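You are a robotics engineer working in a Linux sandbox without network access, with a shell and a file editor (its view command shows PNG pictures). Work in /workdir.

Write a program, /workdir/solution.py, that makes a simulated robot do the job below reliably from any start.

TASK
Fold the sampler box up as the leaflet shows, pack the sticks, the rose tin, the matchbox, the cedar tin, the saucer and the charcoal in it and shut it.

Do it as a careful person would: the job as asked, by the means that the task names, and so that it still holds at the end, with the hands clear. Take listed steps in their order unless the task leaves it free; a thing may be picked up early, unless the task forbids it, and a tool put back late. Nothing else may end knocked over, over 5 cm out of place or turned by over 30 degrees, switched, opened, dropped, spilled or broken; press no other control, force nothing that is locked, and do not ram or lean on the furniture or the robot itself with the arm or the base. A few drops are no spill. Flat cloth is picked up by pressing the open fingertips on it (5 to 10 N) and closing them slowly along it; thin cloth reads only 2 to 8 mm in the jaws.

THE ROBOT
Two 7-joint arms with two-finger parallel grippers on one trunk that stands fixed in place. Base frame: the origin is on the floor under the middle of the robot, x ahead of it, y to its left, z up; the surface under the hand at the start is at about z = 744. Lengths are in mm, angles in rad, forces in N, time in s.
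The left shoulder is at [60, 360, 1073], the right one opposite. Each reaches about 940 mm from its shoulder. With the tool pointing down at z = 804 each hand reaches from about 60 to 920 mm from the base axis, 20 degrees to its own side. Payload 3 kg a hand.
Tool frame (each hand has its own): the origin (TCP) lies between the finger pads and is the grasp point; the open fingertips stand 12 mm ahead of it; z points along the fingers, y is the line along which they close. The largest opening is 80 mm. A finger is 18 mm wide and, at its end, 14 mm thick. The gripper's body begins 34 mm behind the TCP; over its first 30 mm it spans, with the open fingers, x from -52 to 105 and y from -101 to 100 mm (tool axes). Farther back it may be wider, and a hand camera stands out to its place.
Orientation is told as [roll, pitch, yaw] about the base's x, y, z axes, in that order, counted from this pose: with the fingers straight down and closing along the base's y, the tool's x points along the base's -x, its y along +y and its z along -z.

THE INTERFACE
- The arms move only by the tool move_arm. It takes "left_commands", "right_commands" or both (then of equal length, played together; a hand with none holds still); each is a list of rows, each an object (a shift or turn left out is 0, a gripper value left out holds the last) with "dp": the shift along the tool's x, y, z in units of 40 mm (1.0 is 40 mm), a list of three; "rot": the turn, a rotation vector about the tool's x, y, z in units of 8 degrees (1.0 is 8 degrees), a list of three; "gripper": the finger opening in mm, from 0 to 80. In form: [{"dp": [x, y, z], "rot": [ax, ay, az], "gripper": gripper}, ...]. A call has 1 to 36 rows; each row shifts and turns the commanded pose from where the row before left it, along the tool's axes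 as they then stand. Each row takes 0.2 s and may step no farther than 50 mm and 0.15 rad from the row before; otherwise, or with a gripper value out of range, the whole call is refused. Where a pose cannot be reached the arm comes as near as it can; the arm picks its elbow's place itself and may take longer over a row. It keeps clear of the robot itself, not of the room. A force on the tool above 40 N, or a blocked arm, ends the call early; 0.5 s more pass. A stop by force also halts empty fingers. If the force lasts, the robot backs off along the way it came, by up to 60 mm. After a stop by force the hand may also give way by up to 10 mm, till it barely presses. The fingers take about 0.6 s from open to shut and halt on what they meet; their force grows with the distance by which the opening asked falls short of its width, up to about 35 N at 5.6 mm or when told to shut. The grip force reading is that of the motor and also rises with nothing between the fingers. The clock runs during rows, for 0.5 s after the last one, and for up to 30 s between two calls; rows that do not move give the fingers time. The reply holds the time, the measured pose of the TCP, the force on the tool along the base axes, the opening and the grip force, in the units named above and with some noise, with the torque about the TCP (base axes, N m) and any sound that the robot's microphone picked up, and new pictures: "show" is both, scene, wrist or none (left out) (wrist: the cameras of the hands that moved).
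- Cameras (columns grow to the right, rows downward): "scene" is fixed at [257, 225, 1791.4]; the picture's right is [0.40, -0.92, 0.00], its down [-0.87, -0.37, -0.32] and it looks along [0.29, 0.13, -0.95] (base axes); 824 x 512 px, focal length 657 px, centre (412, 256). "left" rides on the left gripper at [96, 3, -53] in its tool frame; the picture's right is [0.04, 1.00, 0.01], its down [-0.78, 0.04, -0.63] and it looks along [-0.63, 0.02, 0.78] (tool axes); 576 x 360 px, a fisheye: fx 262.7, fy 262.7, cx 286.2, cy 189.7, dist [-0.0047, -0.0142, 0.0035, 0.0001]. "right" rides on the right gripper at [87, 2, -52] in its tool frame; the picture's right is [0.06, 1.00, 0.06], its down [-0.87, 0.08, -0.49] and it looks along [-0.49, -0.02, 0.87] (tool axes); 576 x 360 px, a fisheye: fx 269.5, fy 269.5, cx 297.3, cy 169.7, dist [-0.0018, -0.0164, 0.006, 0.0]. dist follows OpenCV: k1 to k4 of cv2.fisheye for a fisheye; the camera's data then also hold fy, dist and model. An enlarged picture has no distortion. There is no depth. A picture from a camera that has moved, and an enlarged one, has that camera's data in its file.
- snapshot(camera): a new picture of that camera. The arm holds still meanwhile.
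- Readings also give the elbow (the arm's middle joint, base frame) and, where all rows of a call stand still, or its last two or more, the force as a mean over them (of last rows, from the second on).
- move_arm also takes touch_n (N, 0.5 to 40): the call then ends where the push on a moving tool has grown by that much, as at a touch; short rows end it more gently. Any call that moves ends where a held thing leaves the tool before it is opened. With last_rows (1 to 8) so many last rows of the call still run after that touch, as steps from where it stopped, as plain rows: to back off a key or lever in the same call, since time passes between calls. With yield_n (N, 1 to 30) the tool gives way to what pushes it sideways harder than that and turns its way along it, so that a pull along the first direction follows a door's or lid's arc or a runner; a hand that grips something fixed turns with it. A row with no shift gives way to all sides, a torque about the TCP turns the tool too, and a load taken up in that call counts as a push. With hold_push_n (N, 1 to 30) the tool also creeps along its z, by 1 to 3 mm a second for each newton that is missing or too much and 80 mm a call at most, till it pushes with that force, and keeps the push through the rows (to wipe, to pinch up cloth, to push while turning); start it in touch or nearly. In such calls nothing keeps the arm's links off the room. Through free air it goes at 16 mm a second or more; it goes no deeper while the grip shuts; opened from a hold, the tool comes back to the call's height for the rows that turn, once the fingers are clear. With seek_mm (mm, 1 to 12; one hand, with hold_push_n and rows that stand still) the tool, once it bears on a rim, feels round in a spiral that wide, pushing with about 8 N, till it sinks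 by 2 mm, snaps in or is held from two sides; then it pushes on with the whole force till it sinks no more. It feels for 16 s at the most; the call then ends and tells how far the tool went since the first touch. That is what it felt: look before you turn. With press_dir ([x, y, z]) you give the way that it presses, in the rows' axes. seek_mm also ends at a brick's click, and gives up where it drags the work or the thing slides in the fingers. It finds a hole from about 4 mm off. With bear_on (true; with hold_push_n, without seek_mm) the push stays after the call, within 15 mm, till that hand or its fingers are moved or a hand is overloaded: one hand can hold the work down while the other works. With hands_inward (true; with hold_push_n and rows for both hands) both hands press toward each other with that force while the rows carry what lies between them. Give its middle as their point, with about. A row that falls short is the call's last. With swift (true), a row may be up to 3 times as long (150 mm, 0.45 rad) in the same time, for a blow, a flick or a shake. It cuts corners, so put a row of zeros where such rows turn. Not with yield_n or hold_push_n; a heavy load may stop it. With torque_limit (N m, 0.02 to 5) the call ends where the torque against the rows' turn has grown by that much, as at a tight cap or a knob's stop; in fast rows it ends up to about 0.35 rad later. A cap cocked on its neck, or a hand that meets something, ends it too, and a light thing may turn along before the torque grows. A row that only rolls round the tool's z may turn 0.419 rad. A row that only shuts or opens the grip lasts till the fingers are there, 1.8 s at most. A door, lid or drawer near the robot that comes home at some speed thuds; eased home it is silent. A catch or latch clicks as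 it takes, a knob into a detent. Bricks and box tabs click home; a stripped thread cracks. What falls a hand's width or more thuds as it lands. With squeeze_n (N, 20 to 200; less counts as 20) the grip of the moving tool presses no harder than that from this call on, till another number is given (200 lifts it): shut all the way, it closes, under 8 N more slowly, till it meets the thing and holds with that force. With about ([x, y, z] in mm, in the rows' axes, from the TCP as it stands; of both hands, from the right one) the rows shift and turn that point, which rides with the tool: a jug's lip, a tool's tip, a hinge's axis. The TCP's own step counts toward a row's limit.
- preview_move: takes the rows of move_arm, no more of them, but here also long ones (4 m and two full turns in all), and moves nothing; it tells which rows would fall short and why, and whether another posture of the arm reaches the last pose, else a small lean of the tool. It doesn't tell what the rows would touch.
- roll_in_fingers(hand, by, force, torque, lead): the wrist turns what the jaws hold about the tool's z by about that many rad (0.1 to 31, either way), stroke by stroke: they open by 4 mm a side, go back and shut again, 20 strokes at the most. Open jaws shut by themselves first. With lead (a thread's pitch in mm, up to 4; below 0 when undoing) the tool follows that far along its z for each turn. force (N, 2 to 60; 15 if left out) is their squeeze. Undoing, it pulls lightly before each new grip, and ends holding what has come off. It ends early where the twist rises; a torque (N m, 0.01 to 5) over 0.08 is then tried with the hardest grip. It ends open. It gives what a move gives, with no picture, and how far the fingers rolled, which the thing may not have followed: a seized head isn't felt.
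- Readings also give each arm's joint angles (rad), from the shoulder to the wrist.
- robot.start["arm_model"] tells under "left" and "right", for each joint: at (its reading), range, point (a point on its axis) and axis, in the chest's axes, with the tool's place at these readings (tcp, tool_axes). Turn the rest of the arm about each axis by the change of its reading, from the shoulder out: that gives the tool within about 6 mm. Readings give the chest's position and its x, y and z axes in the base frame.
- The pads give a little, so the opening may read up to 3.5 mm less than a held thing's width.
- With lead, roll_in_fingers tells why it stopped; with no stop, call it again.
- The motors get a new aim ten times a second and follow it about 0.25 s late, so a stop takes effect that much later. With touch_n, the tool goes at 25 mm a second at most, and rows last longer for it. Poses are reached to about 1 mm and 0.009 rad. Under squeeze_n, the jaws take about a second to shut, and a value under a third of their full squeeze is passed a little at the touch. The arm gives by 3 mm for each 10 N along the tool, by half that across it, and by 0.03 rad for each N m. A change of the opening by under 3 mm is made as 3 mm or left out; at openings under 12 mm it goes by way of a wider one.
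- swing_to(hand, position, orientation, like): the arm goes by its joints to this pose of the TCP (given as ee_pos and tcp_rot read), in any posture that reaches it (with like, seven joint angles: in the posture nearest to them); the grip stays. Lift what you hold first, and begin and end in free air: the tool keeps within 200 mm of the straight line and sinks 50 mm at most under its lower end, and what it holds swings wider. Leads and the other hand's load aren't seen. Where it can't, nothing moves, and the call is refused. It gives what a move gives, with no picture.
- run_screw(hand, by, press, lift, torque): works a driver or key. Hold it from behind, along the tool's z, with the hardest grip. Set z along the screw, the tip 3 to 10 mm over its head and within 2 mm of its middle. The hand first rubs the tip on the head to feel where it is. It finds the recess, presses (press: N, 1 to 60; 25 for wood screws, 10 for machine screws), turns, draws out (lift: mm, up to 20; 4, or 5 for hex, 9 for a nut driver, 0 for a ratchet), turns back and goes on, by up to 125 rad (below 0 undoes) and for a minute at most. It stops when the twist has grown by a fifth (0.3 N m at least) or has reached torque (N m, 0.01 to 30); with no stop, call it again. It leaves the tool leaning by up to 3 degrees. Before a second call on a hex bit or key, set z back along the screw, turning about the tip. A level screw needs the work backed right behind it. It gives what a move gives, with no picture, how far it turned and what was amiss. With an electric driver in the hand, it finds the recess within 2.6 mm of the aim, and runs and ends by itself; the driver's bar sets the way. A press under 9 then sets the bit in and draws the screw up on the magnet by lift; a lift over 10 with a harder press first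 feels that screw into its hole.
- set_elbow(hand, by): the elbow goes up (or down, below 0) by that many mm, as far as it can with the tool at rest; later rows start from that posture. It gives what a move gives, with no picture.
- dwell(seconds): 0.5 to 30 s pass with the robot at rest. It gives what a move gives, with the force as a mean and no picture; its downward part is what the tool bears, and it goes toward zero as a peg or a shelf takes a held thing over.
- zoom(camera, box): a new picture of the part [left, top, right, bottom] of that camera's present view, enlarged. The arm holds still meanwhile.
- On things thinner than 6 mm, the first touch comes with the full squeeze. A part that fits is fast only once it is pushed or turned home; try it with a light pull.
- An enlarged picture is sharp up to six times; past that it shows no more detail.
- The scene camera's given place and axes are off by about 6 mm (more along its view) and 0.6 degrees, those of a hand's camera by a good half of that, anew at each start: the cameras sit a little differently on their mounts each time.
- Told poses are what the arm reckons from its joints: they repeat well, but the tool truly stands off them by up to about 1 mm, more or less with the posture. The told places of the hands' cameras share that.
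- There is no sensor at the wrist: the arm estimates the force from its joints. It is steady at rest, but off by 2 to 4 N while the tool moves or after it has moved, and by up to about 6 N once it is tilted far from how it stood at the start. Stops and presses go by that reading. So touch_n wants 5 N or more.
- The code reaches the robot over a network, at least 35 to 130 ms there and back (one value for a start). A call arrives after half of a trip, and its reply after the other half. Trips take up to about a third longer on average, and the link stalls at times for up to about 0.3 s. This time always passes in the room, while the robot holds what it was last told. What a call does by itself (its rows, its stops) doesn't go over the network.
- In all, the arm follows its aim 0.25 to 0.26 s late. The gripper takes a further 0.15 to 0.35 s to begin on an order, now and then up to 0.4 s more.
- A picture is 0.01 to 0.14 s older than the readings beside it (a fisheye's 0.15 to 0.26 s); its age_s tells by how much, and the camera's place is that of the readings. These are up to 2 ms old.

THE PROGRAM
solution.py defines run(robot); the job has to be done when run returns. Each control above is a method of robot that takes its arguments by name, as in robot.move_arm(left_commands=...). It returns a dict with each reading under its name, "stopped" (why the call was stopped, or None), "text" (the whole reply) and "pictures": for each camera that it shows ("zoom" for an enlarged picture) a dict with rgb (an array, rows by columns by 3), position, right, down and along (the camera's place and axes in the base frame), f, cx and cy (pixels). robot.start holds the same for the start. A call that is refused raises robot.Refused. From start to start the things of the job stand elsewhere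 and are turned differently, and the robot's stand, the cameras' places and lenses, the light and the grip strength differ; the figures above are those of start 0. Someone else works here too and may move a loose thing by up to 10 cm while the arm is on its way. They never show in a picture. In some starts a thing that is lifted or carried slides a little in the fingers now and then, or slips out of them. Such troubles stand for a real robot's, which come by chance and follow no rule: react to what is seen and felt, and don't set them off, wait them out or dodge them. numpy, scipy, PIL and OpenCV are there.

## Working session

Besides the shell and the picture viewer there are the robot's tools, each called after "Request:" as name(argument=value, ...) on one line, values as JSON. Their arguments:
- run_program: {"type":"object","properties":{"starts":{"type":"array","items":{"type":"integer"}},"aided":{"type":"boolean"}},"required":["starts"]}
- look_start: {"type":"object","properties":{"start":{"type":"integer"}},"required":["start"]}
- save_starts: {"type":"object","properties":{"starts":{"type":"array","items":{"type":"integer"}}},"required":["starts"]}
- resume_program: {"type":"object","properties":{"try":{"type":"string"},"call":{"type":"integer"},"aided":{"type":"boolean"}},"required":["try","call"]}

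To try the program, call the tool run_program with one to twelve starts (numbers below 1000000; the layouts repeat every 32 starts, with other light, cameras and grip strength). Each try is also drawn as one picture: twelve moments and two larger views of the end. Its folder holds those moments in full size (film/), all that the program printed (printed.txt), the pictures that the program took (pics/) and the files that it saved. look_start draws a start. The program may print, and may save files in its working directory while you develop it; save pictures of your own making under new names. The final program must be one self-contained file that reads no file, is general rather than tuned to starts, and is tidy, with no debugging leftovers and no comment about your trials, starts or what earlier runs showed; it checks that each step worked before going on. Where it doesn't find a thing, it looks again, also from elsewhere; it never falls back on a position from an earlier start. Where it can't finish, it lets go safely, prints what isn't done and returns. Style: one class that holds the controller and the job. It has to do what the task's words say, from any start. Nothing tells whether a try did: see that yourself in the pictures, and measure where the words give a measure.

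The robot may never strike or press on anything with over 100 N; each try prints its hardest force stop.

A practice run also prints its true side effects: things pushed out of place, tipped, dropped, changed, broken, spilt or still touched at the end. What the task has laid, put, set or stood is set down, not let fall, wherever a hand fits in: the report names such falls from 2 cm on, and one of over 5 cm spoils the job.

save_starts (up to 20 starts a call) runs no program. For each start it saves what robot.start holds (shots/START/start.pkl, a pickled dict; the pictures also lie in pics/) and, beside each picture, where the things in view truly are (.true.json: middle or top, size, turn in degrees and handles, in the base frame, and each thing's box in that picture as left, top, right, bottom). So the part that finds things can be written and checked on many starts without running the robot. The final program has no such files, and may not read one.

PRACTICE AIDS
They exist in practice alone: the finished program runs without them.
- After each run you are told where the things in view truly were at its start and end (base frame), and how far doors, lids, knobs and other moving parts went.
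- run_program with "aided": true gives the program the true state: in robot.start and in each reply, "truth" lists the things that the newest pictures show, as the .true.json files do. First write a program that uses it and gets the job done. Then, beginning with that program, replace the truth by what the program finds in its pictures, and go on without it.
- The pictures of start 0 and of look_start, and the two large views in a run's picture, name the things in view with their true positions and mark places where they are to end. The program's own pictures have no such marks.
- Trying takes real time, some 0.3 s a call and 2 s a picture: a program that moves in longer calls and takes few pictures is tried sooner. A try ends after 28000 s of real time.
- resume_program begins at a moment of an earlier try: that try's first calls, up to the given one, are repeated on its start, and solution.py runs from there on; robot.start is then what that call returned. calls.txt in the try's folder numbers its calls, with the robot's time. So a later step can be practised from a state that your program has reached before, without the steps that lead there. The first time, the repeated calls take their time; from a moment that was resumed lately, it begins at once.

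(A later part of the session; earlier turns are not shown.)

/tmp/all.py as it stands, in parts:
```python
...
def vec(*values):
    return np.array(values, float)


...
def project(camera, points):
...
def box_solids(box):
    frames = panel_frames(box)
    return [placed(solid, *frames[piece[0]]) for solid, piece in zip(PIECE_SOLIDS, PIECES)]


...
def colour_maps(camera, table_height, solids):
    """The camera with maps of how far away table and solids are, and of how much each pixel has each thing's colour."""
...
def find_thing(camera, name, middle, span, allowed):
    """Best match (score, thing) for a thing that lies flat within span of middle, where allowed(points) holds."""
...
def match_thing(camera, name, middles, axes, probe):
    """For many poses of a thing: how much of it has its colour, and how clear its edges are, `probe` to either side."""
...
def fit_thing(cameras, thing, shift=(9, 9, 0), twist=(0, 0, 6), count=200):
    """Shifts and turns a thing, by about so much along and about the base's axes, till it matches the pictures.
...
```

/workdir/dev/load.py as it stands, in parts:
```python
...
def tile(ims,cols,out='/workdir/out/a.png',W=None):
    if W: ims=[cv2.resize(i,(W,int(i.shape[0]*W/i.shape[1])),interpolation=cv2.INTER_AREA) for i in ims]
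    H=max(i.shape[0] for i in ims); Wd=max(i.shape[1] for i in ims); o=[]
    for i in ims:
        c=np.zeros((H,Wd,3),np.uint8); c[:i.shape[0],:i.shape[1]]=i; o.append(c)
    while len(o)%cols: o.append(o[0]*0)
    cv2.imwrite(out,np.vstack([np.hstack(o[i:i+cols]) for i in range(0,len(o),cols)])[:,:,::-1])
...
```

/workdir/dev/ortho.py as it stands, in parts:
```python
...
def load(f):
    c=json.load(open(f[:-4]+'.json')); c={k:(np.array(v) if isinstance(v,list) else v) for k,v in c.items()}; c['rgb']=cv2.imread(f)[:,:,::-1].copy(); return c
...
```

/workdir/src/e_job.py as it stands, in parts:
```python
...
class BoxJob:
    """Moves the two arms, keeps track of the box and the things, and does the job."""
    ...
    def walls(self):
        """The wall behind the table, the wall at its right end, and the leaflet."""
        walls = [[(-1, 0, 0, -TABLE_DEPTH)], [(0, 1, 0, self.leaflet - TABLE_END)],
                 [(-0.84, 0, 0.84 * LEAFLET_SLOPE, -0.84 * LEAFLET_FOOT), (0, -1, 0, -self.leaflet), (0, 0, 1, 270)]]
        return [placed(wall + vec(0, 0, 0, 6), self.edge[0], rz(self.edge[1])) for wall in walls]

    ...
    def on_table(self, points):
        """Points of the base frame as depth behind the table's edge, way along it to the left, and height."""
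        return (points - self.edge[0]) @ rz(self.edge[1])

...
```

Request:
run_program(starts=[0,4,5,9,11,15,22,16,17,18], aided=true)

```text
start 0: the program ran to its end; ended at 900 s after 599 calls; force stops 1, the hardest at 83 N; side effects: none; picture: runs/089_start0/film.png
truly, at the start (base frame, mm): sampler box middle [468.0, 395.0, 745.0], turned 27.0 degrees; sticks middle [680.0, 168.0, 754.0], turned 29.0 degrees; sampler box inside top [467.0, 397.0, 747.0], turned 27.0 degrees; rose tin middle [628.0, 216.0, 755.0], turned 141.0 degrees; matchbox middle [824.0, 107.0, 752.0], turned -174.0 degrees; cedar tin middle [808.0, 287.0, 755.0], turned 36.0 degrees; saucer middle [576.0, 147.0, 752.0], turned 100.0 degrees; charcoal middle [704.0, 75.0, 754.0], turned 122.0 degrees; sampler box front wall middle [519.0, 296.0, 745.0], turned to -0.0 degrees (shut 90.0, open 0.0); sampler box left side middle [369.0, 344.0, 745.0], turned to 0.0 degrees (shut 90.0, open 0.0); sampler box wall top middle [531.0, 271.0, 745.0], turned to -0.0 degrees (shut 90.0, open 0.0); sampler box left front ear middle [420.0, 244.0, 745.0], turned to -0.0 degrees (shut 90.0, open 0.0); sampler box right side middle [567.0, 446.0, 745.0], turned to 0.0 degrees (shut 90.0, open 0.0); sampler box back wall middle [417.0, 494.0, 745.0], turned to -0.0 degrees (shut 90.0, open 0.0); sampler box inner wall middle [544.0, 247.0, 745.0], turned to 0.0 degrees (shut 90.0, open 0.0); sampler box right front ear middle [618.0, 346.0, 745.0], turned to -0.0 degrees (shut 90.0, open 0.0)
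truly, at the end (base frame, mm): sampler box middle [538.0, 267.0, 745.0], turned 35.0 degrees; sampler box inside top [537.0, 268.0, 747.0], turned 35.0 degrees; sampler box back wall middle [488.0, 339.0, 770.0], turned to 87.6 degrees (shut 90.0, open 0.0); box leaflet middle [694.0, 560.0, 877.0], turned -55.0 degrees; sampler box left back ear middle [442.0, 302.0, 770.0], turned to 89.4 degrees (shut 90.0, open 0.0); sampler box lid middle [534.0, 273.0, 791.0], turned to 94.7 degrees (shut 90.0, open 0.0); sampler box right side middle [609.0, 316.0, 770.0], turned to 89.6 degrees (shut 90.0, open 0.0); sampler box left lid wing middle [469.0, 225.0, 772.0], turned to 92.7 degrees (shut 90.0, open 0.0); sampler box left side middle [467.0, 218.0, 770.0], turned to 89.6 degrees (shut 90.0, open 0.0); yellow leaf bowl middle [197.0, 833.0, 759.0], turned -40.0 degrees; pink leaf bowl middle [266.0, 883.0, 759.0], turned -90.0 degrees; sampler box left front ear middle [538.0, 166.0, 770.0], turned to 89.6 degrees (shut 90.0, open 0.0); green leaf bowl middle [121.0, 779.0, 759.0], turned -75.0 degrees; sampler box wall top middle [585.0, 198.0, 795.0], turned to 88.0 degrees (shut 90.0, open 0.0)
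truly, parts that move: sampler box front wall turns from 90 (shut) to 0 (open) degrees: -0 at the start, -0 to 90.7 on the way, 89.4 at the end; sampler box left side turns from 90 (shut) to 0 (open) degrees: 0 at the start, 0 to 133.6 on the way, 89.6 at the end; sampler box wall top turns from 90 (shut) to 0 (open) degrees: -0 at the start, -0 to 98.6 on the way, 88 at the end; sampler box left front ear turns from 90 (shut) to 0 (open) degrees: -0 at the start, -0 to 108 on the way, 89.6 at the end; sampler box right side turns from 90 (shut) to 0 (open) degrees: 0 at the start, 0 to 134.6 on the way, 89.6 at the end; sampler box back wall turns from 90 (shut) to 0 (open) degrees: -0 at the start, -2.4 to 90.5 on the way, 87.6 at the end; sampler box inner wall turns from 90 (shut) to 0 (open) degrees: 0 at the start, 0 to 107.2 on the way, 91.1 at the end; sampler box right front ear turns from 90 (shut) to 0 (open) degrees: -0 at the start, -0.4 to 92.3 on the way, 89.6 at the end
fold the back ears stopped in row 3 (left hand): the force on the tool passed its limit at 83 N (the readings are from after the stop); the commanded pose is now the measured one
pack the sticks a finger met something beside the sticks
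pack the rose tin the rose tin is not between the fingers

start 4: the program ran to its end; ended at 855 s after 575 calls; force stops 1, the hardest at 42 N; side effects: the hand isn't clear of sampler saucer; picture: runs/089_start4/film.png
truly, at the start (base frame, mm): sampler box middle [675.0, 105.0, 747.0], turned 28.0 degrees; sticks middle [693.0, -209.0, 755.0], turned 179.0 degrees; sampler box inside top [674.0, 107.0, 748.0], turned 28.0 degrees; rose tin middle [870.0, -168.0, 756.0], turned -9.0 degrees; matchbox middle [805.0, -341.0, 753.0], turned -177.0 degrees; cedar tin middle [878.0, -246.0, 756.0], turned -91.0 degrees; saucer middle [645.0, -152.0, 754.0], turned 55.0 degrees; charcoal middle [774.0, -133.0, 755.0], turned 77.0 degrees; sampler box left side middle [577.0, 52.0, 747.0], turned to 0.0 degrees (shut 90.0, open 0.0); sampler box left back ear middle [525.0, 150.0, 747.0], turned to 0.0 degrees (shut 90.0, open 0.0); sampler box back wall middle [622.0, 203.0, 747.0], turned to -0.0 degrees (shut 90.0, open 0.0); sampler box left front ear middle [630.0, -47.0, 747.0], turned to -0.0 degrees (shut 90.0, open 0.0); sampler box front wall middle [728.0, 7.0, 747.0], turned to -0.0 degrees (shut 90.0, open 0.0); sampler box right side middle [773.0, 158.0, 747.0], turned to 0.0 degrees (shut 90.0, open 0.0); sampler box wall top middle [741.0, -17.0, 747.0], turned to -0.0 degrees (shut 90.0, open 0.0); sampler box left lid wing middle [481.0, 251.0, 747.0], turned to 0.0 degrees (shut 90.0, open 0.0)
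truly, at the end (base frame, mm): sampler box middle [615.0, 90.0, 747.0], turned 16.0 degrees; sticks middle [596.0, 150.0, 758.0], turned -164.0 degrees; sampler box inside top [614.0, 92.0, 748.0], turned 16.0 degrees; rose tin middle [562.0, 85.0, 759.0], turned -66.0 degrees; matchbox middle [654.0, 120.0, 756.0], turned 156.0 degrees; cedar tin middle [610.0, 90.0, 759.0], turned -155.0 degrees; saucer middle [599.0, 39.0, 757.0], turned 54.0 degrees; charcoal middle [777.0, -128.0, 755.0], turned 81.0 degrees; sampler box left side middle [531.0, 67.0, 772.0], turned to 88.7 degrees (shut 90.0, open 0.0); sampler box left back ear middle [535.0, 154.0, 772.0], turned to 91.2 degrees (shut 90.0, open 0.0); sampler box left front ear middle [582.0, -6.0, 772.0], turned to 89.6 degrees (shut 90.0, open 0.0); sampler box inner wall middle [636.0, 14.0, 773.0], turned to 98.0 degrees (shut 90.0, open 0.0); sampler box wall top middle [637.0, 10.0, 797.0], turned to 81.1 degrees (shut 90.0, open 0.0); sampler box front wall middle [638.0, 7.0, 772.0], turned to 89.5 degrees (shut 90.0, open 0.0); sampler box back wall middle [584.0, 197.0, 747.0], turned to 0.9 degrees (shut 90.0, open 0.0); sampler box right back ear middle [649.0, 186.0, 772.0], turned to 90.6 degrees (shut 90.0, open 0.0)
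truly, parts that move: sampler box left side turns from 90 (shut) to 0 (open) degrees: 0 at the start, 0 to 133.8 on the way, 88.7 at the end; sampler box left back ear turns from 90 (shut) to 0 (open) degrees: 0 at the start, 0 to 91.4 on the way, 91.2 at the end; sampler box back wall turns from 90 (shut) to 0 (open) degrees: -0 at the start, -2.4 to 88 on the way, 0.9 at the end; sampler box left front ear turns from 90 (shut) to 0 (open) degrees: -0 at the start, -0.1 to 106.4 on the way, 89.6 at the end; sampler box front wall turns from 90 (shut) to 0 (open) degrees: -0 at the start, -0 to 90.6 on the way, 89.5 at the end; sampler box right side turns from 90 (shut) to 0 (open) degrees: 0 at the start, 0 to 134.6 on the way, 88.8 at the end; sampler box wall top turns from 90 (shut) to 0 (open) degrees: -0 at the start, -0 to 99 on the way, 81.1 at the end; sampler box left lid wing turns from 90 (shut) to 0 (open) degrees: 0 at the start, 0 to 172 on the way, 94.3 at the end
clear space a finger met something beside the saucer
pack the charcoal something slipped out of the fingers
pack the charcoal stopped in row 3 (right hand): the force on the tool passed its limit at 42 N (the readings are from after the stop); the commanded pose is now the measured one
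pack the charcoal a finger met something beside the rose tin

start 5: the program ran to its end; ended at 736 s after 522 calls; force stops 0; side effects: none; picture: runs/089_start5/film.png
truly, at the start (base frame, mm): sampler box middle [628.0, -4.0, 745.0], turned 7.0 degrees; sticks middle [615.0, -410.0, 753.0], turned 106.0 degrees; sampler box inside top [628.0, -2.0, 746.0], turned 7.0 degrees; rose tin middle [890.0, -255.0, 754.0], turned 114.0 degrees; matchbox middle [860.0, -369.0, 751.0], turned 131.0 degrees; cedar tin middle [698.0, -233.0, 754.0], turned 121.0 degrees; saucer middle [589.0, -306.0, 752.0], turned 10.0 degrees; charcoal middle [679.0, -399.0, 753.0], turned -5.0 degrees; sampler box left back ear middle [505.0, 93.0, 745.0], turned to 0.0 degrees (shut 90.0, open 0.0); sampler box left side middle [518.0, -17.0, 745.0], turned to 0.0 degrees (shut 90.0, open 0.0); sampler box left lid wing middle [502.0, 203.0, 745.0], turned to 0.0 degrees (shut 90.0, open 0.0); sampler box back wall middle [615.0, 107.0, 745.0], turned to -0.0 degrees (shut 90.0, open 0.0); sampler box lid middle [602.0, 212.0, 745.0], turned to 0.0 degrees (shut 90.0, open 0.0); sampler box left front ear middle [531.0, -129.0, 745.0], turned to -0.0 degrees (shut 90.0, open 0.0); sampler box front wall middle [641.0, -114.0, 745.0], turned to -0.0 degrees (shut 90.0, open 0.0); sampler box right back ear middle [725.0, 119.0, 745.0], turned to 0.0 degrees (shut 90.0, open 0.0)
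truly, at the end (base frame, mm): sampler box middle [570.0, -9.0, 745.0], turned 8.0 degrees; sampler box left front ear middle [524.0, -100.0, 770.0], turned to 89.6 degrees (shut 90.0, open 0.0); sampler box wall top middle [581.0, -92.0, 794.0], turned to 88.1 degrees (shut 90.0, open 0.0); sampler box front wall middle [581.0, -95.0, 770.0], turned to 89.4 degrees (shut 90.0, open 0.0); sampler box inner wall middle [580.0, -88.0, 770.0], turned to 91.1 degrees (shut 90.0, open 0.0); sampler box left side middle [484.0, -21.0, 770.0], turned to 89.6 degrees (shut 90.0, open 0.0); sampler box left lid wing middle [489.0, -15.0, 771.0], turned to 92.9 degrees (shut 90.0, open 0.0); sampler box lid middle [569.0, -2.0, 791.0], turned to 94.7 degrees (shut 90.0, open 0.0); sampler box left back ear middle [500.0, 66.0, 770.0], turned to 89.5 degrees (shut 90.0, open 0.0); sampler box right side middle [656.0, 2.0, 770.0], turned to 89.6 degrees (shut 90.0, open 0.0); sampler box back wall middle [558.0, 78.0, 770.0], turned to 87.6 degrees (shut 90.0, open 0.0)
truly, parts that move: sampler box left back ear turns from 90 (shut) to 0 (open) degrees: 0 at the start, 0 to 91.4 on the way, 89.5 at the end; sampler box left side turns from 90 (shut) to 0 (open) degrees: 0 at the start, 0 to 132.7 on the way, 89.6 at the end; sampler box left lid wing turns from 90 (shut) to 0 (open) degrees: 0 at the start, 0 to 172 on the way, 92.9 at the end; sampler box back wall turns from 90 (shut) to 0 (open) degrees: -0 at the start, -2.5 to 90.5 on the way, 87.6 at the end; sampler box lid turns from 90 (shut) to 0 (open) degrees: 0 at the start, -1.7 to 94.7 on the way, 94.7 at the end; sampler box left front ear turns from 90 (shut) to 0 (open) degrees: -0 at the start, -0 to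 108.3 on the way, 89.6 at the end; sampler box front wall turns from 90 (shut) to 0 (open) degrees: -0 at the start, -0 to 91.1 on the way, 89.4 at the end; sampler box right back ear turns from 90 (shut) to 0 (open) degrees: 0 at the start, 0 to 90.3 on the way, 89.5 at the end

start 9: the program ran to its end; ended at 747 s after 508 calls; force stops 0; side effects: none; picture: runs/089_start9/film.png
truly, at the start (base frame, mm): sampler box middle [525.0, -27.0, 747.0], turned 8.0 degrees; sticks middle [404.0, -314.0, 755.0], turned 143.0 degrees; sampler box inside top [525.0, -25.0, 748.0], turned 8.0 degrees; rose tin middle [652.0, -306.0, 756.0], turned -127.0 degrees; matchbox middle [519.0, -284.0, 753.0], turned 70.0 degrees; cedar tin middle [501.0, -432.0, 756.0], turned -30.0 degrees; saucer middle [560.0, -361.0, 753.0], turned 144.0 degrees; charcoal middle [610.0, -452.0, 755.0], turned 124.0 degrees; sampler box left side middle [415.0, -42.0, 747.0], turned to 0.0 degrees (shut 90.0, open 0.0); sampler box front wall middle [540.0, -137.0, 747.0], turned to -0.0 degrees (shut 90.0, open 0.0); sampler box back wall middle [510.0, 83.0, 747.0], turned to -0.0 degrees (shut 90.0, open 0.0); sampler box left front ear middle [430.0, -153.0, 747.0], turned to -0.0 degrees (shut 90.0, open 0.0); sampler box left back ear middle [400.0, 68.0, 747.0], turned to 0.0 degrees (shut 90.0, open 0.0); sampler box wall top middle [544.0, -165.0, 747.0], turned to -0.0 degrees (shut 90.0, open 0.0); sampler box right side middle [635.0, -12.0, 747.0], turned to 0.0 degrees (shut 90.0, open 0.0); sampler box inner wall middle [547.0, -192.0, 747.0], turned to 0.0 degrees (shut 90.0, open 0.0)
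truly, at the end (base frame, mm): sampler box inside top [508.0, -26.0, 748.0], turned -8.0 degrees; sampler box wall top middle [497.0, -111.0, 796.0], turned to 84.4 degrees (shut 90.0, open 0.0); sampler box front wall middle [496.0, -114.0, 771.0], turned to 89.4 degrees (shut 90.0, open 0.0); sampler box left front ear middle [440.0, -103.0, 771.0], turned to 89.6 degrees (shut 90.0, open 0.0); sampler box inner wall middle [497.0, -107.0, 772.0], turned to 94.7 degrees (shut 90.0, open 0.0); sampler box lid flap middle [498.0, -102.0, 769.0], turned to 85.0 degrees (shut 90.0, open 0.0); sampler box lid middle [509.0, -21.0, 792.0], turned to 94.7 degrees (shut 90.0, open 0.0); sampler box left side middle [422.0, -16.0, 771.0], turned to 89.6 degrees (shut 90.0, open 0.0); sampler box left lid wing middle [429.0, -12.0, 773.0], turned to 93.3 degrees (shut 90.0, open 0.0); sampler box right side middle [594.0, -40.0, 771.0], turned to 89.6 degrees (shut 90.0, open 0.0); pink leaf bowl middle [691.0, 495.0, 760.0], turned -133.0 degrees; sampler box left back ear middle [461.0, 63.0, 771.0], turned to 89.6 degrees (shut 90.0, open 0.0); sampler box back wall middle [520.0, 59.0, 771.0], turned to 87.6 degrees (shut 90.0, open 0.0)
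truly, parts that move: sampler box left side turns from 90 (shut) to 0 (open) degrees: 0 at the start, 0 to 134.2 on the way, 89.6 at the end; sampler box front wall turns from 90 (shut) to 0 (open) degrees: -0 at the start, -1.7 to 91.2 on the way, 89.4 at the end; sampler box back wall turns from 90 (shut) to 0 (open) degrees: -0 at the start, -2.5 to 90.5 on the way, 87.6 at the end; sampler box left front ear turns from 90 (shut) to 0 (open) degrees: -0 at the start, -0.2 to 107.9 on the way, 89.6 at the end; sampler box left back ear turns from 90 (shut) to 0 (open) degrees: 0 at the start, -1.4 to 90.1 on the way, 89.6 at the end; sampler box wall top turns from 90 (shut) to 0 (open) degrees: -0 at the start, -0 to 98.6 on the way, 84.4 at the end; sampler box right side turns from 90 (shut) to 0 (open) degrees: 0 at the start, 0 to 132.5 on the way, 89.6 at the end; sampler box inner wall turns from 90 (shut) to 0 (open) degrees: 0 at the start, 0 to 107.7 on the way, 94.7 at the end
fold the front ears the near front ear stands at 13 degrees

start 11: the program ran to its end; ended at 911 s after 599 calls; force stops 0; side effects: none; picture: runs/089_start11/film.png
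truly, at the start (base frame, mm): sampler box middle [621.0, -12.0, 734.0], turned -3.0 degrees; sticks middle [783.0, -223.0, 742.0], turned -158.0 degrees; sampler box inside top [621.0, -11.0, 735.0], turned -3.0 degrees; rose tin middle [922.0, -255.0, 743.0], turned 74.0 degrees; matchbox middle [822.0, -276.0, 740.0], turned -173.0 degrees; cedar tin middle [622.0, -259.0, 743.0], turned -8.0 degrees; saucer middle [890.0, -363.0, 740.0], turned 156.0 degrees; charcoal middle [698.0, -417.0, 742.0], turned 179.0 degrees; sampler box left back ear middle [516.0, 104.0, 734.0], turned to 0.0 degrees (shut 90.0, open 0.0); sampler box left side middle [510.0, -7.0, 734.0], turned to 0.0 degrees (shut 90.0, open 0.0); sampler box left lid wing middle [531.0, 213.0, 734.0], turned to 0.0 degrees (shut 90.0, open 0.0); sampler box left front ear middle [505.0, -119.0, 734.0], turned to -0.0 degrees (shut 90.0, open 0.0); sampler box inner wall middle [613.0, -179.0, 734.0], turned to 0.0 degrees (shut 90.0, open 0.0); sampler box back wall middle [627.0, 99.0, 734.0], turned to -0.0 degrees (shut 90.0, open 0.0); sampler box wall top middle [615.0, -151.0, 734.0], turned to -0.0 degrees (shut 90.0, open 0.0); sampler box lid middle [632.0, 205.0, 734.0], turned to 0.0 degrees (shut 90.0, open 0.0)
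truly, at the end (base frame, mm): green leaf bowl middle [506.0, 536.0, 747.0], turned -107.0 degrees; sampler box wall top middle [556.0, -103.0, 783.0], turned to 87.6 degrees (shut 90.0, open 0.0); sampler box left front ear middle [499.0, -105.0, 758.0], turned to 89.6 degrees (shut 90.0, open 0.0); yellow leaf bowl middle [600.0, 541.0, 747.0], turned -72.0 degrees; sampler box front wall middle [556.0, -106.0, 758.0], turned to 89.4 degrees (shut 90.0, open 0.0); sampler box inner wall middle [556.0, -99.0, 759.0], turned to 91.6 degrees (shut 90.0, open 0.0); sampler box lid flap middle [556.0, -94.0, 756.0], turned to 84.9 degrees (shut 90.0, open 0.0); sampler box left side middle [466.0, -23.0, 758.0], turned to 89.6 degrees (shut 90.0, open 0.0); sampler box left lid wing middle [472.0, -18.0, 760.0], turned to 93.3 degrees (shut 90.0, open 0.0); sampler box lid middle [552.0, -12.0, 779.0], turned to 94.7 degrees (shut 90.0, open 0.0); blue pond dish middle [626.0, 713.0, 747.0], turned -87.0 degrees; pink leaf bowl middle [685.0, 546.0, 747.0], turned -122.0 degrees; sampler box right side middle [639.0, -16.0, 758.0], turned to 89.6 degrees (shut 90.0, open 0.0); sampler box left back ear middle [490.0, 62.0, 758.0], turned to 89.6 degrees (shut 90.0, open 0.0); sampler box back wall middle [549.0, 68.0, 758.0], turned to 87.6 degrees (shut 90.0, open 0.0)
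truly, parts that move: sampler box left back ear turns from 90 (shut) to 0 (open) degrees: 0 at the start, 0 to 90.6 on the way, 89.6 at the end; sampler box left side turns from 90 (shut) to 0 (open) degrees: 0 at the start, 0 to 134.1 on the way, 89.6 at the end; sampler box left lid wing turns from 90 (shut) to 0 (open) degrees: 0 at the start, 0 to 172 on the way, 93.3 at the end; sampler box left front ear turns from 90 (shut) to 0 (open) degrees: -0 at the start, -0 to 108.8 on the way, 89.6 at the end; sampler box inner wall turns from 90 (shut) to 0 (open) degrees: 0 at the start, 0 to 109.1 on the way, 91.6 at the end; sampler box back wall turns from 90 (shut) to 0 (open) degrees: -0 at the start, -2.5 to 90.5 on the way, 87.6 at the end; sampler box wall top turns from 90 (shut) to 0 (open) degrees: -0 at the start, -0 to 98.7 on the way, 87.6 at the end; sampler box lid turns from 90 (shut) to 0 (open) degrees: 0 at the start, 0 to 94.7 on the way, 94.7 at the end
pack the cedar tin something slipped out of the fingers
pack the saucer the saucer is not held by its middle

start 15: the program ran to its end; ended at 729 s after 488 calls; force stops 0; side effects: none; picture: runs/089_start15/film.png
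truly, at the start (base frame, mm): sampler box middle [522.0, 9.0, 742.0], turned 12.0 degrees; sticks middle [549.0, -387.0, 751.0], turned -143.0 degrees; sampler box inside top [521.0, 10.0, 744.0], turned 12.0 degrees; rose tin middle [735.0, -283.0, 752.0], turned -99.0 degrees; matchbox middle [829.0, -279.0, 749.0], turned 18.0 degrees; cedar tin middle [673.0, -336.0, 752.0], turned 109.0 degrees; saucer middle [506.0, -232.0, 749.0], turned 64.0 degrees; charcoal middle [646.0, -223.0, 751.0], turned -26.0 degrees; box leaflet middle [823.0, 76.0, 874.0], turned -86.0 degrees; sampler box right side middle [630.0, 32.0, 742.0], turned to 0.0 degrees (shut 90.0, open 0.0); sampler box right front ear middle [654.0, -78.0, 742.0], turned to -0.0 degrees (shut 90.0, open 0.0); sampler box front wall middle [545.0, -100.0, 742.0], turned to -0.0 degrees (shut 90.0, open 0.0); sampler box wall top middle [551.0, -127.0, 742.0], turned to -0.0 degrees (shut 90.0, open 0.0); sampler box right back ear middle [607.0, 140.0, 742.0], turned to 0.0 degrees (shut 90.0, open 0.0); sampler box inner wall middle [556.0, -154.0, 742.0], turned to -0.0 degrees (shut 90.0, open 0.0); sampler box back wall middle [499.0, 118.0, 742.0], turned to -0.0 degrees (shut 90.0, open 0.0)
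truly, at the end (base frame, mm): sampler box middle [504.0, 4.0, 742.0], turned 2.0 degrees; sampler box inside top [504.0, 6.0, 744.0], turned 2.0 degrees; green leaf bowl middle [457.0, 558.0, 756.0], turned -107.0 degrees; yellow leaf bowl middle [551.0, 563.0, 756.0], turned -72.0 degrees; sampler box wall top middle [507.0, -79.0, 791.0], turned to 89.1 degrees (shut 90.0, open 0.0); sampler box left front ear middle [450.0, -81.0, 767.0], turned to 89.6 degrees (shut 90.0, open 0.0); sampler box front wall middle [507.0, -82.0, 767.0], turned to 89.4 degrees (shut 90.0, open 0.0); sampler box inner wall middle [507.0, -75.0, 767.0], turned to 90.1 degrees (shut 90.0, open 0.0); pink leaf bowl middle [636.0, 568.0, 756.0], turned -122.0 degrees; blue pond dish middle [578.0, 735.0, 755.0], turned -87.0 degrees; sampler box lid middle [504.0, 11.0, 788.0], turned to 94.7 degrees (shut 90.0, open 0.0); sampler box left side middle [417.0, 1.0, 767.0], turned to 89.6 degrees (shut 90.0, open 0.0); sampler box left lid wing middle [423.0, 6.0, 769.0], turned to 93.4 degrees (shut 90.0, open 0.0); sampler box right side middle [591.0, 8.0, 767.0], turned to 89.6 degrees (shut 90.0, open 0.0); sampler box left back ear middle [442.0, 85.0, 767.0], turned to 89.5 degrees (shut 90.0, open 0.0); sampler box back wall middle [501.0, 92.0, 767.0], turned to 87.6 degrees (shut 90.0, open 0.0)
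truly, parts that move: sampler box right side turns from 90 (shut) to 0 (open) degrees: 0 at the start, 0 to 134.7 on the way, 89.6 at the end; sampler box right front ear turns from 90 (shut) to 0 (open) degrees: -0 at the start, -0.5 to 101.5 on the way, 89.6 at the end; sampler box front wall turns from 90 (shut) to 0 (open) degrees: -0 at the start, -0 to 91 on the way, 89.4 at the end; sampler box wall top turns from 90 (shut) to 0 (open) degrees: -0 at the start, -0 to 99 on the way, 89.1 at the end; sampler box right back ear turns from 90 (shut) to 0 (open) degrees: 0 at the start, -0.6 to 90.6 on the way, 89.5 at the end; sampler box inner wall turns from 90 (shut) to 0 (open) degrees: -0 at the start, -0 to 107.9 on the way, 90.1 at the end; sampler box back wall turns from 90 (shut) to 0 (open) degrees: -0 at the start, -2.5 to 90.5 on the way, 87.6 at the end; sampler box left lid wing turns from 90 (shut) to 0 (open) degrees: 0 at the start, 0 to 172 on the way, 93.4 at the end

start 22: the program ran to its end; ended at 700 s after 450 calls; force stops 0; side effects: none; picture: runs/089_start22/film.png
truly, at the start (base frame, mm): sampler box middle [486.0, 349.0, 745.0], turned 44.0 degrees; sticks middle [644.0, 44.0, 753.0], turned 113.0 degrees; sampler box inside top [485.0, 350.0, 746.0], turned 44.0 degrees; rose tin middle [891.0, 226.0, 754.0], turned 49.0 degrees; matchbox middle [795.0, 66.0, 751.0], turned -48.0 degrees; cedar tin middle [567.0, -2.0, 754.0], turned -19.0 degrees; saucer middle [777.0, 210.0, 751.0], turned 104.0 degrees; charcoal middle [686.0, 164.0, 753.0], turned 143.0 degrees; sampler box left side middle [406.0, 272.0, 745.0], turned to 0.0 degrees (shut 90.0, open 0.0); sampler box front wall middle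 [563.0, 269.0, 745.0], turned to -0.0 degrees (shut 90.0, open 0.0); sampler box wall top middle [582.0, 249.0, 745.0], turned to -0.0 degrees (shut 90.0, open 0.0); sampler box left front ear middle [484.0, 191.0, 745.0], turned to -0.0 degrees (shut 90.0, open 0.0); sampler box back wall middle [408.0, 429.0, 745.0], turned to -0.0 degrees (shut 90.0, open 0.0); sampler box inner wall middle [602.0, 229.0, 745.0], turned to -0.0 degrees (shut 90.0, open 0.0); sampler box right side middle [566.0, 426.0, 745.0], turned to 0.0 degrees (shut 90.0, open 0.0); sampler box left back ear middle [329.0, 351.0, 745.0], turned to 0.0 degrees (shut 90.0, open 0.0)
truly, at the end (base frame, mm): sampler box middle [590.0, 247.0, 745.0], turned 32.0 degrees; sticks middle [555.0, 299.0, 756.0], turned 32.0 degrees; sampler box inside top [589.0, 249.0, 746.0], turned 32.0 degrees; rose tin middle [891.0, 226.0, 754.0], turned 49.0 degrees; matchbox middle [795.0, 66.0, 751.0], turned -48.0 degrees; cedar tin middle [567.0, -2.0, 754.0], turned -19.0 degrees; saucer middle [777.0, 210.0, 751.0], turned 104.0 degrees; charcoal middle [711.0, 118.0, 753.0], turned -147.0 degrees; sampler box right side middle [664.0, 293.0, 769.0], turned to 89.1 degrees (shut 90.0, open 0.0); sampler box wall top middle [635.0, 176.0, 794.0], turned to 87.6 degrees (shut 90.0, open 0.0); sampler box front wall middle [636.0, 174.0, 769.0], turned to 89.4 degrees (shut 90.0, open 0.0); sampler box right back ear middle [596.0, 349.0, 769.0], turned to 91.0 degrees (shut 90.0, open 0.0); box leaflet middle [712.0, 518.0, 876.0], turned -58.0 degrees; sampler box left side middle [517.0, 201.0, 769.0], turned to 89.1 degrees (shut 90.0, open 0.0); sampler box back wall middle [531.0, 341.0, 745.0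], turned to 1.1 degrees (shut 90.0, open 0.0); sampler box left back ear middle [495.0, 286.0, 769.0], turned to 88.9 degrees (shut 90.0, open 0.0)
truly, parts that move: sampler box left side turns from 90 (shut) to 0 (open) degrees: 0 at the start, 0 to 131.6 on the way, 89.1 at the end; sampler box front wall turns from 90 (shut) to 0 (open) degrees: -0 at the start, -0 to 90.9 on the way, 89.4 at the end; sampler box wall top turns from 90 (shut) to 0 (open) degrees: -0 at the start, -0 to 99 on the way, 87.6 at the end; sampler box left front ear turns from 90 (shut) to 0 (open) degrees: -0 at the start, -0 to 108.1 on the way, 89.6 at the end; sampler box back wall turns from 90 (shut) to 0 (open) degrees: -0 at the start, -2.5 to 85.2 on the way, 1.1 at the end; sampler box inner wall turns from 90 (shut) to 0 (open) degrees: -0 at the start, -0 to 108.6 on the way, 91.6 at the end; sampler box right side turns from 90 (shut) to 0 (open) degrees: 0 at the start, 0 to 133.8 on the way, 89.1 at the end; sampler box left back ear turns from 90 (shut) to 0 (open) degrees: 0 at the start, 0 to 89.2 on the way, 88.9 at the end
clear space the charcoal is not between the fingers
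pack the rose tin the rose tin is gone from its place
pack the rose tin the rose tin is gone from its place
pack the rose tin the rose tin is gone from its place

start 16: the program ran to its end; ended at 708 s after 480 calls; force stops 3, the hardest at 54 N; side effects: sampler left side is still touched; picture: runs/089_start16/film.png
truly, at the start (base frame, mm): sampler box middle [550.0, 19.0, 736.0], turned 18.0 degrees; sticks middle [652.0, -241.0, 744.0], turned -9.0 degrees; sampler box inside top [549.0, 21.0, 737.0], turned 18.0 degrees; rose tin middle [763.0, -351.0, 745.0], turned -114.0 degrees; matchbox middle [916.0, -223.0, 742.0], turned -116.0 degrees; cedar tin middle [535.0, -398.0, 745.0], turned 110.0 degrees; saucer middle [754.0, -222.0, 743.0], turned -50.0 degrees; charcoal middle [675.0, -169.0, 744.0], turned 3.0 degrees; sampler box back wall middle [516.0, 125.0, 736.0], turned to -0.0 degrees (shut 90.0, open 0.0); sampler box right back ear middle [621.0, 159.0, 736.0], turned to 0.0 degrees (shut 90.0, open 0.0); sampler box lid middle [483.0, 226.0, 736.0], turned to 0.0 degrees (shut 90.0, open 0.0); sampler box right side middle [656.0, 53.0, 736.0], turned to 0.0 degrees (shut 90.0, open 0.0); sampler box right lid wing middle [578.0, 260.0, 736.0], turned to 0.0 degrees (shut 90.0, open 0.0); sampler box left back ear middle [410.0, 91.0, 736.0], turned to 0.0 degrees (shut 90.0, open 0.0); sampler box left side middle [444.0, -15.0, 736.0], turned to 0.0 degrees (shut 90.0, open 0.0); box leaflet middle [824.0, 120.0, 867.0], turned -80.0 degrees
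truly, at the end (base frame, mm): sampler box middle [537.0, 20.0, 736.0], turned 10.0 degrees; sticks middle [524.0, 80.0, 747.0], turned 10.0 degrees; sampler box inside top [537.0, 22.0, 737.0], turned 10.0 degrees; rose tin middle [486.0, 19.0, 748.0], turned -158.0 degrees; saucer middle [754.0, -222.0, 743.0], turned -50.0 degrees; sampler box left side middle [452.0, 5.0, 761.0], turned to 90.1 degrees (shut 90.0, open 0.0); sampler box left back ear middle [465.0, 91.0, 760.0], turned to 91.6 degrees (shut 90.0, open 0.0); sampler box wall top middle [551.0, -62.0, 785.0], turned to 87.8 degrees (shut 90.0, open 0.0); sampler box inner wall middle [551.0, -58.0, 761.0], turned to 91.4 degrees (shut 90.0, open 0.0); sampler box front wall middle [552.0, -65.0, 761.0], turned to 89.4 degrees (shut 90.0, open 0.0); sampler box back wall middle [518.0, 130.0, 736.0], turned to 1.0 degrees (shut 90.0, open 0.0); sampler box right back ear middle [581.0, 112.0, 761.0], turned to 90.8 degrees (shut 90.0, open 0.0); sampler box right side middle [622.0, 35.0, 761.0], turned to 89.1 degrees (shut 90.0, open 0.0); sampler box right front ear middle [608.0, -52.0, 761.0], turned to 89.6 degrees (shut 90.0, open 0.0); sampler box left lid wing middle [420.0, 222.0, 762.0], turned to 94.4 degrees (shut 90.0, open 0.0); sampler box lid middle [499.0, 234.0, 743.0], turned to 3.1 degrees (shut 90.0, open 0.0)
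truly, parts that move: sampler box back wall turns from 90 (shut) to 0 (open) degrees: -0 at the start, -2.5 to 87.7 on the way, 1 at the end; sampler box right back ear turns from 90 (shut) to 0 (open) degrees: 0 at the start, -0.1 to 91 on the way, 90.8 at the end; sampler box lid turns from 90 (shut) to 0 (open) degrees: 0 at the start, 0 to 20 on the way, 3.1 at the end; sampler box right side turns from 90 (shut) to 0 (open) degrees: 0 at the start, 0 to 134.3 on the way, 89.1 at the end; sampler box right lid wing turns from 90 (shut) to 0 (open) degrees: 0 at the start, 0 to 172 on the way, 93.9 at the end; sampler box left back ear turns from 90 (shut) to 0 (open) degrees: 0 at the start, -0.2 to 91.7 on the way, 91.6 at the end; sampler box left side turns from 90 (shut) to 0 (open) degrees: 0 at the start, 0 to 133.4 on the way, 90.1 at the end; sampler box left lid wing turns from 90 (shut) to 0 (open) degrees: 0 at the start, 0 to 172 on the way, 94.4 at the end
pack the matchbox the matchbox is not held by its middle
pack the matchbox a finger met something beside the rose tin
pack the matchbox stopped in row 3 (right hand): the force on the tool passed its limit at 46 N (the readings are from after the stop); the commanded pose is now the measured one
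pack the matchbox stopped in row 3 (right hand): the force on the tool passed its limit at 54 N (the readings are from after the stop); the commanded pose is now the measured one

start 17: the program ran to its end; ended at 806 s after 537 calls; force stops 0; side effects: none; picture: runs/089_start17/film.png
truly, at the start (base frame, mm): sampler box middle [525.0, 165.0, 734.0], turned 2.0 degrees; sticks middle [629.0, -80.0, 742.0], turned 102.0 degrees; sampler box inside top [525.0, 167.0, 735.0], turned 2.0 degrees; rose tin middle [548.0, -192.0, 743.0], turned -130.0 degrees; matchbox middle [720.0, -342.0, 740.0], turned 138.0 degrees; cedar tin middle [495.0, -147.0, 743.0], turned -102.0 degrees; saucer middle [618.0, -281.0, 741.0], turned -168.0 degrees; charcoal middle [810.0, -222.0, 742.0], turned 111.0 degrees; sampler box back wall middle [521.0, 276.0, 734.0], turned to -0.0 degrees (shut 90.0, open 0.0); sampler box left side middle [414.0, 162.0, 734.0], turned to 0.0 degrees (shut 90.0, open 0.0); sampler box right side middle [636.0, 169.0, 734.0], turned to 0.0 degrees (shut 90.0, open 0.0); sampler box front wall middle [528.0, 54.0, 734.0], turned to -0.0 degrees (shut 90.0, open 0.0); sampler box left back ear middle [410.0, 272.0, 734.0], turned to 0.0 degrees (shut 90.0, open 0.0); sampler box right back ear middle [632.0, 279.0, 734.0], turned to 0.0 degrees (shut 90.0, open 0.0); sampler box wall top middle [529.0, 26.0, 734.0], turned to -0.0 degrees (shut 90.0, open 0.0); box leaflet middle [802.0, 138.0, 865.0], turned -86.0 degrees
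truly, at the end (base frame, mm): sampler box middle [588.0, 108.0, 734.0], turned 6.0 degrees; pink leaf bowl middle [589.0, 635.0, 747.0], turned -119.0 degrees; sampler box left front ear middle [540.0, 19.0, 759.0], turned to 89.6 degrees (shut 90.0, open 0.0); sampler box wall top middle [597.0, 25.0, 784.0], turned to 82.4 degrees (shut 90.0, open 0.0); sampler box front wall middle [597.0, 22.0, 759.0], turned to 89.5 degrees (shut 90.0, open 0.0); sampler box inner wall middle [597.0, 29.0, 760.0], turned to 96.7 degrees (shut 90.0, open 0.0); sampler box left back ear middle [521.0, 185.0, 759.0], turned to 89.7 degrees (shut 90.0, open 0.0)
truly, parts that move: sampler box back wall turns from 90 (shut) to 0 (open) degrees: -0 at the start, -2.5 to 90.5 on the way, 87.6 at the end; sampler box left side turns from 90 (shut) to 0 (open) degrees: 0 at the start, 0 to 133.9 on the way, 89.6 at the end; sampler box right side turns from 90 (shut) to 0 (open) degrees: 0 at the start, 0 to 133.1 on the way, 89.6 at the end; sampler box front wall turns from 90 (shut) to 0 (open) degrees: -0 at the start, -0.1 to 90.6 on the way, 89.5 at the end; sampler box left back ear turns from 90 (shut) to 0 (open) degrees: 0 at the start, 0 to 90.5 on the way, 89.7 at the end; sampler box right back ear turns from 90 (shut) to 0 (open) degrees: 0 at the start, 0 to 90.1 on the way, 89.7 at the end; sampler box wall top turns from 90 (shut) to 0 (open) degrees: -0 at the start, -0 to 98.9 on the way, 82.4 at the end; sampler box lid turns from 90 (shut) to 0 (open) degrees: 0 at the start, 0 to 94.7 on the way, 94.7 at the end
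pack the matchbox the matchbox is not between the fingers

start 18: the program ran to its end; ended at 716 s after 489 calls; force stops 0; side effects: none; picture: runs/089_start18/film.png
truly, at the start (base frame, mm): sampler box middle [435.0, 102.0, 748.0], turned 7.0 degrees; sticks middle [502.0, -186.0, 757.0], turned 56.0 degrees; sampler box inside top [435.0, 103.0, 750.0], turned 7.0 degrees; rose tin middle [644.0, -112.0, 758.0], turned 3.0 degrees; matchbox middle [410.0, -162.0, 755.0], turned -33.0 degrees; cedar tin middle [496.0, -316.0, 758.0], turned -159.0 degrees; saucer middle [582.0, -298.0, 755.0], turned -74.0 degrees; charcoal middle [673.0, -255.0, 757.0], turned -81.0 degrees; sampler box front wall middle [448.0, -9.0, 748.0], turned to -0.0 degrees (shut 90.0, open 0.0); sampler box right side middle [546.0, 114.0, 748.0], turned to 0.0 degrees (shut 90.0, open 0.0); sampler box right front ear middle [559.0, 3.0, 748.0], turned to -0.0 degrees (shut 90.0, open 0.0); sampler box wall top middle [451.0, -37.0, 748.0], turned to -0.0 degrees (shut 90.0, open 0.0); sampler box inner wall middle [454.0, -64.0, 748.0], turned to 0.0 degrees (shut 90.0, open 0.0); sampler box left side middle [325.0, 89.0, 748.0], turned to 0.0 degrees (shut 90.0, open 0.0); sampler box back wall middle [423.0, 212.0, 748.0], turned to -0.0 degrees (shut 90.0, open 0.0); sampler box left front ear middle [338.0, -23.0, 748.0], turned to -0.0 degrees (shut 90.0, open 0.0)
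truly, at the end (base frame, mm): sampler box inside top [476.0, 108.0, 750.0], turned 10.0 degrees; burner leaflet middle [591.0, 827.0, 880.0], turned -79.0 degrees; sampler box wall top middle [492.0, 25.0, 798.0], turned to 87.9 degrees (shut 90.0, open 0.0); sampler box left front ear middle [435.0, 14.0, 773.0], turned to 89.6 degrees (shut 90.0, open 0.0); sampler box front wall middle [492.0, 21.0, 773.0], turned to 89.4 degrees (shut 90.0, open 0.0); sampler box inner wall middle [491.0, 28.0, 774.0], turned to 91.3 degrees (shut 90.0, open 0.0); sampler box back wall middle [461.0, 193.0, 773.0], turned to 87.6 degrees (shut 90.0, open 0.0); sampler box left back ear middle [404.0, 178.0, 773.0], turned to 89.5 degrees (shut 90.0, open 0.0); sampler box left side middle [391.0, 91.0, 773.0], turned to 89.6 degrees (shut 90.0, open 0.0); sampler box left lid wing middle [396.0, 97.0, 775.0], turned to 93.3 degrees (shut 90.0, open 0.0)
truly, parts that move: sampler box front wall turns from 90 (shut) to 0 (open) degrees: -0 at the start, -0 to 90.7 on the way, 89.4 at the end; sampler box right side turns from 90 (shut) to 0 (open) degrees: 0 at the start, 0 to 133.8 on the way, 89.6 at the end; sampler box right front ear turns from 90 (shut) to 0 (open) degrees: -0 at the start, -0.1 to 93.5 on the way, 89.6 at the end; sampler box wall top turns from 90 (shut) to 0 (open) degrees: -0 at the start, -0 to 98.8 on the way, 87.9 at the end; sampler box inner wall turns from 90 (shut) to 0 (open) degrees: 0 at the start, 0 to 109.8 on the way, 91.3 at the end; sampler box left side turns from 90 (shut) to 0 (open) degrees: 0 at the start, 0 to 133.1 on the way, 89.6 at the end; sampler box back wall turns from 90 (shut) to 0 (open) degrees: -0 at the start, -2.5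 to 90.5 on the way, 87.6 at the end; sampler box left front ear turns from 90 (shut) to 0 (open) degrees: -0 at the start, -0 to 109 on the way, 89.6 at the end
```

```bash
cd /workdir; cp -r src /tmp/src_089; L(){ grep -v '^    m' runs/089_start$1/log.txt | sed -n "/$2/,\$p" | cut -c1-200 | head -$3; }; L 4 pack_charcoal 30; echo; L 22 pack_rose 16; echo; L 16 pack_rose 26; echo; L 11 pack_cedar 24
```

```text
== pack_charcoal MARK 500 993s
  A #504 r cha[0.2 1.1 -0.7]y-0 mv1
  H #510 [0.0 0.0 0.0] cha[0.0 0.5 -0.4]y-0 w32.9
!! SETBACK something slipped out of the fingers [('pack', 1878), ('carry', 1819), ('go', 999), ('move', 969)]
  L #514 setback  err[2.0 0.0 -0.2] y0.2
  L #524 review:7 0.84 mv[1 -0 -0] err[0.7 0.1 -0.2] y0.2 BW=-3? lid=4(0)
  F #534 charcoal 20s cha[1.6 -0.3 -0.7]y0 [97 -251 0] [52 34 20] None
  A #537 r ros[0.6 -1.1 -0.7] mv50
  A #541 r ros[1.5 -0.9 -0.7] mv1
!! SETBACK stopped in row 3 (right hand): the force on the tool passed its limit at 42 N (the readings are from after the stop); the commanded pose is now the me [('pack', 1878), ('carry', 1813), ('ta
  L #545 setback  err[0.7 0.1 -0.2] y0.2
  L #554 review:7 0.85 mv[0 -0 0] err[0.5 0.4 -0.2] y0.2
  F #564 rose tin 17s ros[0.5 -0.6 -1.2] [-52 10 4] [48 48 22] None
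  A #567 r ros[0.8 -0.2 -1.2] mv1
!! SETBACK a finger met something beside the rose tin [('pack', 1878), ('carry', 1813), ('take', 1832)]
  L #572 setback  err[-2.4 1.2 -0.2] y1.2
!! FAIL RuntimeError('dev stop') [('attempt', 1996), ('report', 2133)]
  ! q left [-2.388, 1.058, 1.955, 2.601, -0.986, 1.314, 0.236]
  ! q right [-0.044, 1.141, 0.949, 1.609, -1.079, 0.997, 0.513]
  L #575 fail  err[-2.4 1.2 -0.2] y1.2

== pack_rose_tin MARK 379 882s
  A #384 l ros[3.1 0.4 -0.5] mv0
!! SETBACK the rose tin is gone from its place [('pack', 1887), ('carry', 1807), ('look_at', 1687)]
  L #387 setback  err[0.0 0.3 0.0] y-0.2
  L #396 review:7 0.89 mv[-0 0 -0] err[0.1 0.3 0.0] y-0.1 lid=6(3)
  F #406 rose tin 19s not found
  S #409 ros[3.5 0.5 -0.5]
  A #414 l ros[3.5 0.5 -0.5] mv0
!! SETBACK the rose tin is gone from its place [('pack', 1887), ('carry', 1807), ('look_at', 1687)]
  L #417 setback  err[0.1 0.3 0.0] y-0.1
  L #426 review:7 0.83 mv[-0 -0 -0] err[0.4 0.4 0.0] y0.0 NBE=87? FBE=89?
  F #436 rose tin 18s not found
  S #439 ros[3.2 0.2 -0.5]
  A #444 l ros[3.2 0.2 -0.5] mv0
!! SETBACK the rose tin is gone from its place [('pack', 1887), ('carry', 1807), ('look_at', 1687)]
  L #447 setback  err[0.4 0.4 0.0] y0.0

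== pack_rose_tin MARK 334 790s
  A #338 r ros[0.5 2.1 -0.7] mv1
  H #344 [0.0 0.0 0.0] ros[1.0 1.9 -0.5] w47.4
  H #346 [0.0 0.0 0.0] ros[1.7 0.2 -0.3] w47.4
  L #354 pack:11 0.90 mv[-1 0 -0] err[-0.6 0.2 -0.2] y-0.0
  P #355 [1.5 -0.4] ros[0.7 0.5 -0.7]
== pack_matchbox MARK 356 818s
  A #361 r mat[1.9 0.5 -0.7]y-0 mv0
!! SETBACK the matchbox is not held by its middle [('pack', 1887), ('carry', 1813), ('take', 1836)]
  L #368 setback  err[-0.6 0.2 -0.2] y-0.0
  L #378 review:7 0.92 mv[-1 -1 0] err[0.1 0.9 -0.2] y-0.0
  F #388 matchbox 19s mat[-1.4 2.1 -0.7]y0 [339 -298 0] [53 36 16] None
  A #391 r sti[-0.5 -0.5 -0.7]y-1 mv18
  A #395 r sti[-0.4 0.6 -0.7]y0 mv1
  H #401 [-0.0 0.0 0.0] sti[-0.4 -0.1 -0.4]y0 w25.1
  H #403 [-0.0 -0.0 0.0] sti[-0.7 0.8 -0.2]y-0 w25.1
  L #411 pack:11 0.86 mv[1 1 0] err[-1.0 -0.4 -0.2] y-0.2
  A #416 r ros[0.3 0.5 -0.7] mv19
  A #420 r ros[0.7 0.3 -0.7] mv0
!! SETBACK a finger met something beside the rose tin [('pack', 1878), ('carry', 1813), ('take', 1832)]
  L #425 setback  err[-2.4 2.9 -0.2] y-0.2
  L #434 review:7 0.92 mv[-2 2 -0] err[-0.6 1.1 -0.2] y-0.0
  F #444 rose tin 19s ros[0.5 -0.1 -1.1] [-51 9 3] [48 48 22] None
  A #447 r ros[-0.2 -0.4 -1.1] mv1
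!! SETBACK stopped in row 3 (right hand): the force on the tool passed its limit at 46 N (the readings are from after the stop); the commanded pose is now the me [('pack', 1878), ('carry', 1813), ('ta
  L #451 setback  err[-0.6 1.1 -0.2] y-0.0

== pack_cedar_tin MARK 414 913s
  A #418 r ced[-0.3 -0.3 -0.4] mv3
  H #424 [0.0 0.0 0.0] ced[-0.1 -0.3 -0.5] w48.0
!! SETBACK something slipped out of the fingers [('pack', 1878), ('carry', 1819), ('go', 999), ('move', 969)]
  L #428 setback  err[-0.5 -0.2 0.1] y0.3
  L #438 review:7 0.77 mv[0 -1 0] err[-0.7 0.5 0.1] y0.1
  F #448 cedar tin 21s ced[-0.7 -0.5 -0.4] [-12 -202 0] [48 48 22] None
  A #451 r ced[-0.8 -0.8 -0.4] mv0
  H #457 [0.0 0.0 0.0] ced[-0.3 -1.1 -0.2] w47.5
  H #459 [-0.4 -0.0 0.0] ced[-0.8 0.1 -0.9] w47.5
  L #467 pack:11 0.77 mv[0 1 0] err[-0.9 -0.2 0.1] y0.1
  P #468 [0.4 0.5] ced[-1.4 -1.5 -0.4]
== pack_saucer MARK 469 991s
  A #474 r sau[-5.0 -0.8 -0.4] mv3
!! SETBACK the saucer is not held by its middle [('pack', 1887), ('carry', 1813), ('take', 1836)]
  L #481 setback  err[-0.9 -0.2 0.1] y0.1
  L #491 review:7 0.79 mv[-0 -0 0] err[-0.9 0.2 0.1] y0.1
  F #501 saucer 19s sau[-0.9 -0.6 -2.4] [319 -365 2] [48 48 16] None
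  A #505 r sau[0.4 -1.2 -2.4] mv1
  H #511 [0.0 0.0 0.0] sau[0.7 -1.0 -2.4] w46.8
  H #513 [0.0 0.0 0.0] sau[1.2 0.0 -1.2] w46.8
  A #524 r sau[-0.1 -0.3 -0.4] mv1
  H #530 [0.0 0.0 0.0] sau[-0.8 -0.2 0.3] w47.2
  H #532 [0.0 0.0 0.0] sau[0.5 -0.7 -0.8] w47.2
```

```bash
cd /workdir; dev/py <<'EOF'
from load import *
ims=[]
A=pickle.load(open('/workdir/runs/089_start22/astray406.pkl','rb')); j=BoxJob.__new__(BoxJob); j.__dict__.update(A['job'])
d=pickle.load(open('/workdir/runs/089_start22/at384.pkl','rb'))
T=d['truth']['rose tin']; print(j.on_table(vec(*T['centre']))-(0,j.leaflet,0))
for c in [d['view']]+A['views']:
    c=colour_maps(c,j.box['z'],c['blockers'][:10]+box_solids(j.box)+j.walls())
    s,t=fit_thing([c],d['seen']); s2,t2=find_thing(c,'rose tin',d['seen']['foot'],130,partial(j.may_stand,'rose tin'))
    print(round(s,2),t['foot']-T['centre'],round(s2,2),[x.round(2).tolist() for x in match_thing(c,'rose tin',(t['foot']+(0,0,11))[None],np.eye(3)[None],0.1)],np.round(c['palette'],2).tolist())
    im=c['rgb'].copy(); p=project(c,vec(*T['centre'])[None])[0]; cv2.circle(im,tuple(np.int32(p).tolist()),45,(0,255,0),1); ims.append(im)
tile(ims,2)
EOF
```

```text
[ 411.  -128.8   10.5]
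0.54 [ -1.4   0.3 -10.5] 0.54 [[0.5], [0.35]] [[0.009999999776482582, 0.029999999329447746], [0.14000000059604645, 0.1899999976158142]]
0.63 [ -2.6  -0.7 -10.5] 0.67 [[0.550000011920929], [0.44]] [[0.009999999776482582, 0.07999999821186066], [0.11999999731779099, 0.23999999463558197]]
0.65 [ -2.3  -1.  -10.5] 0.68 [[0.550000011920929], [0.46]] [[0.009999999776482582, 0.07999999821186066], [0.11999999731779099, 0.23999999463558197]]
0.15 [ -2.4  -1.9 -10.5] 0.0 [[0.30000001192092896], [0.0]] [[0.009999999776482582, 0.09000000357627869], [0.11999999731779099, 0.23999999463558197]]
```

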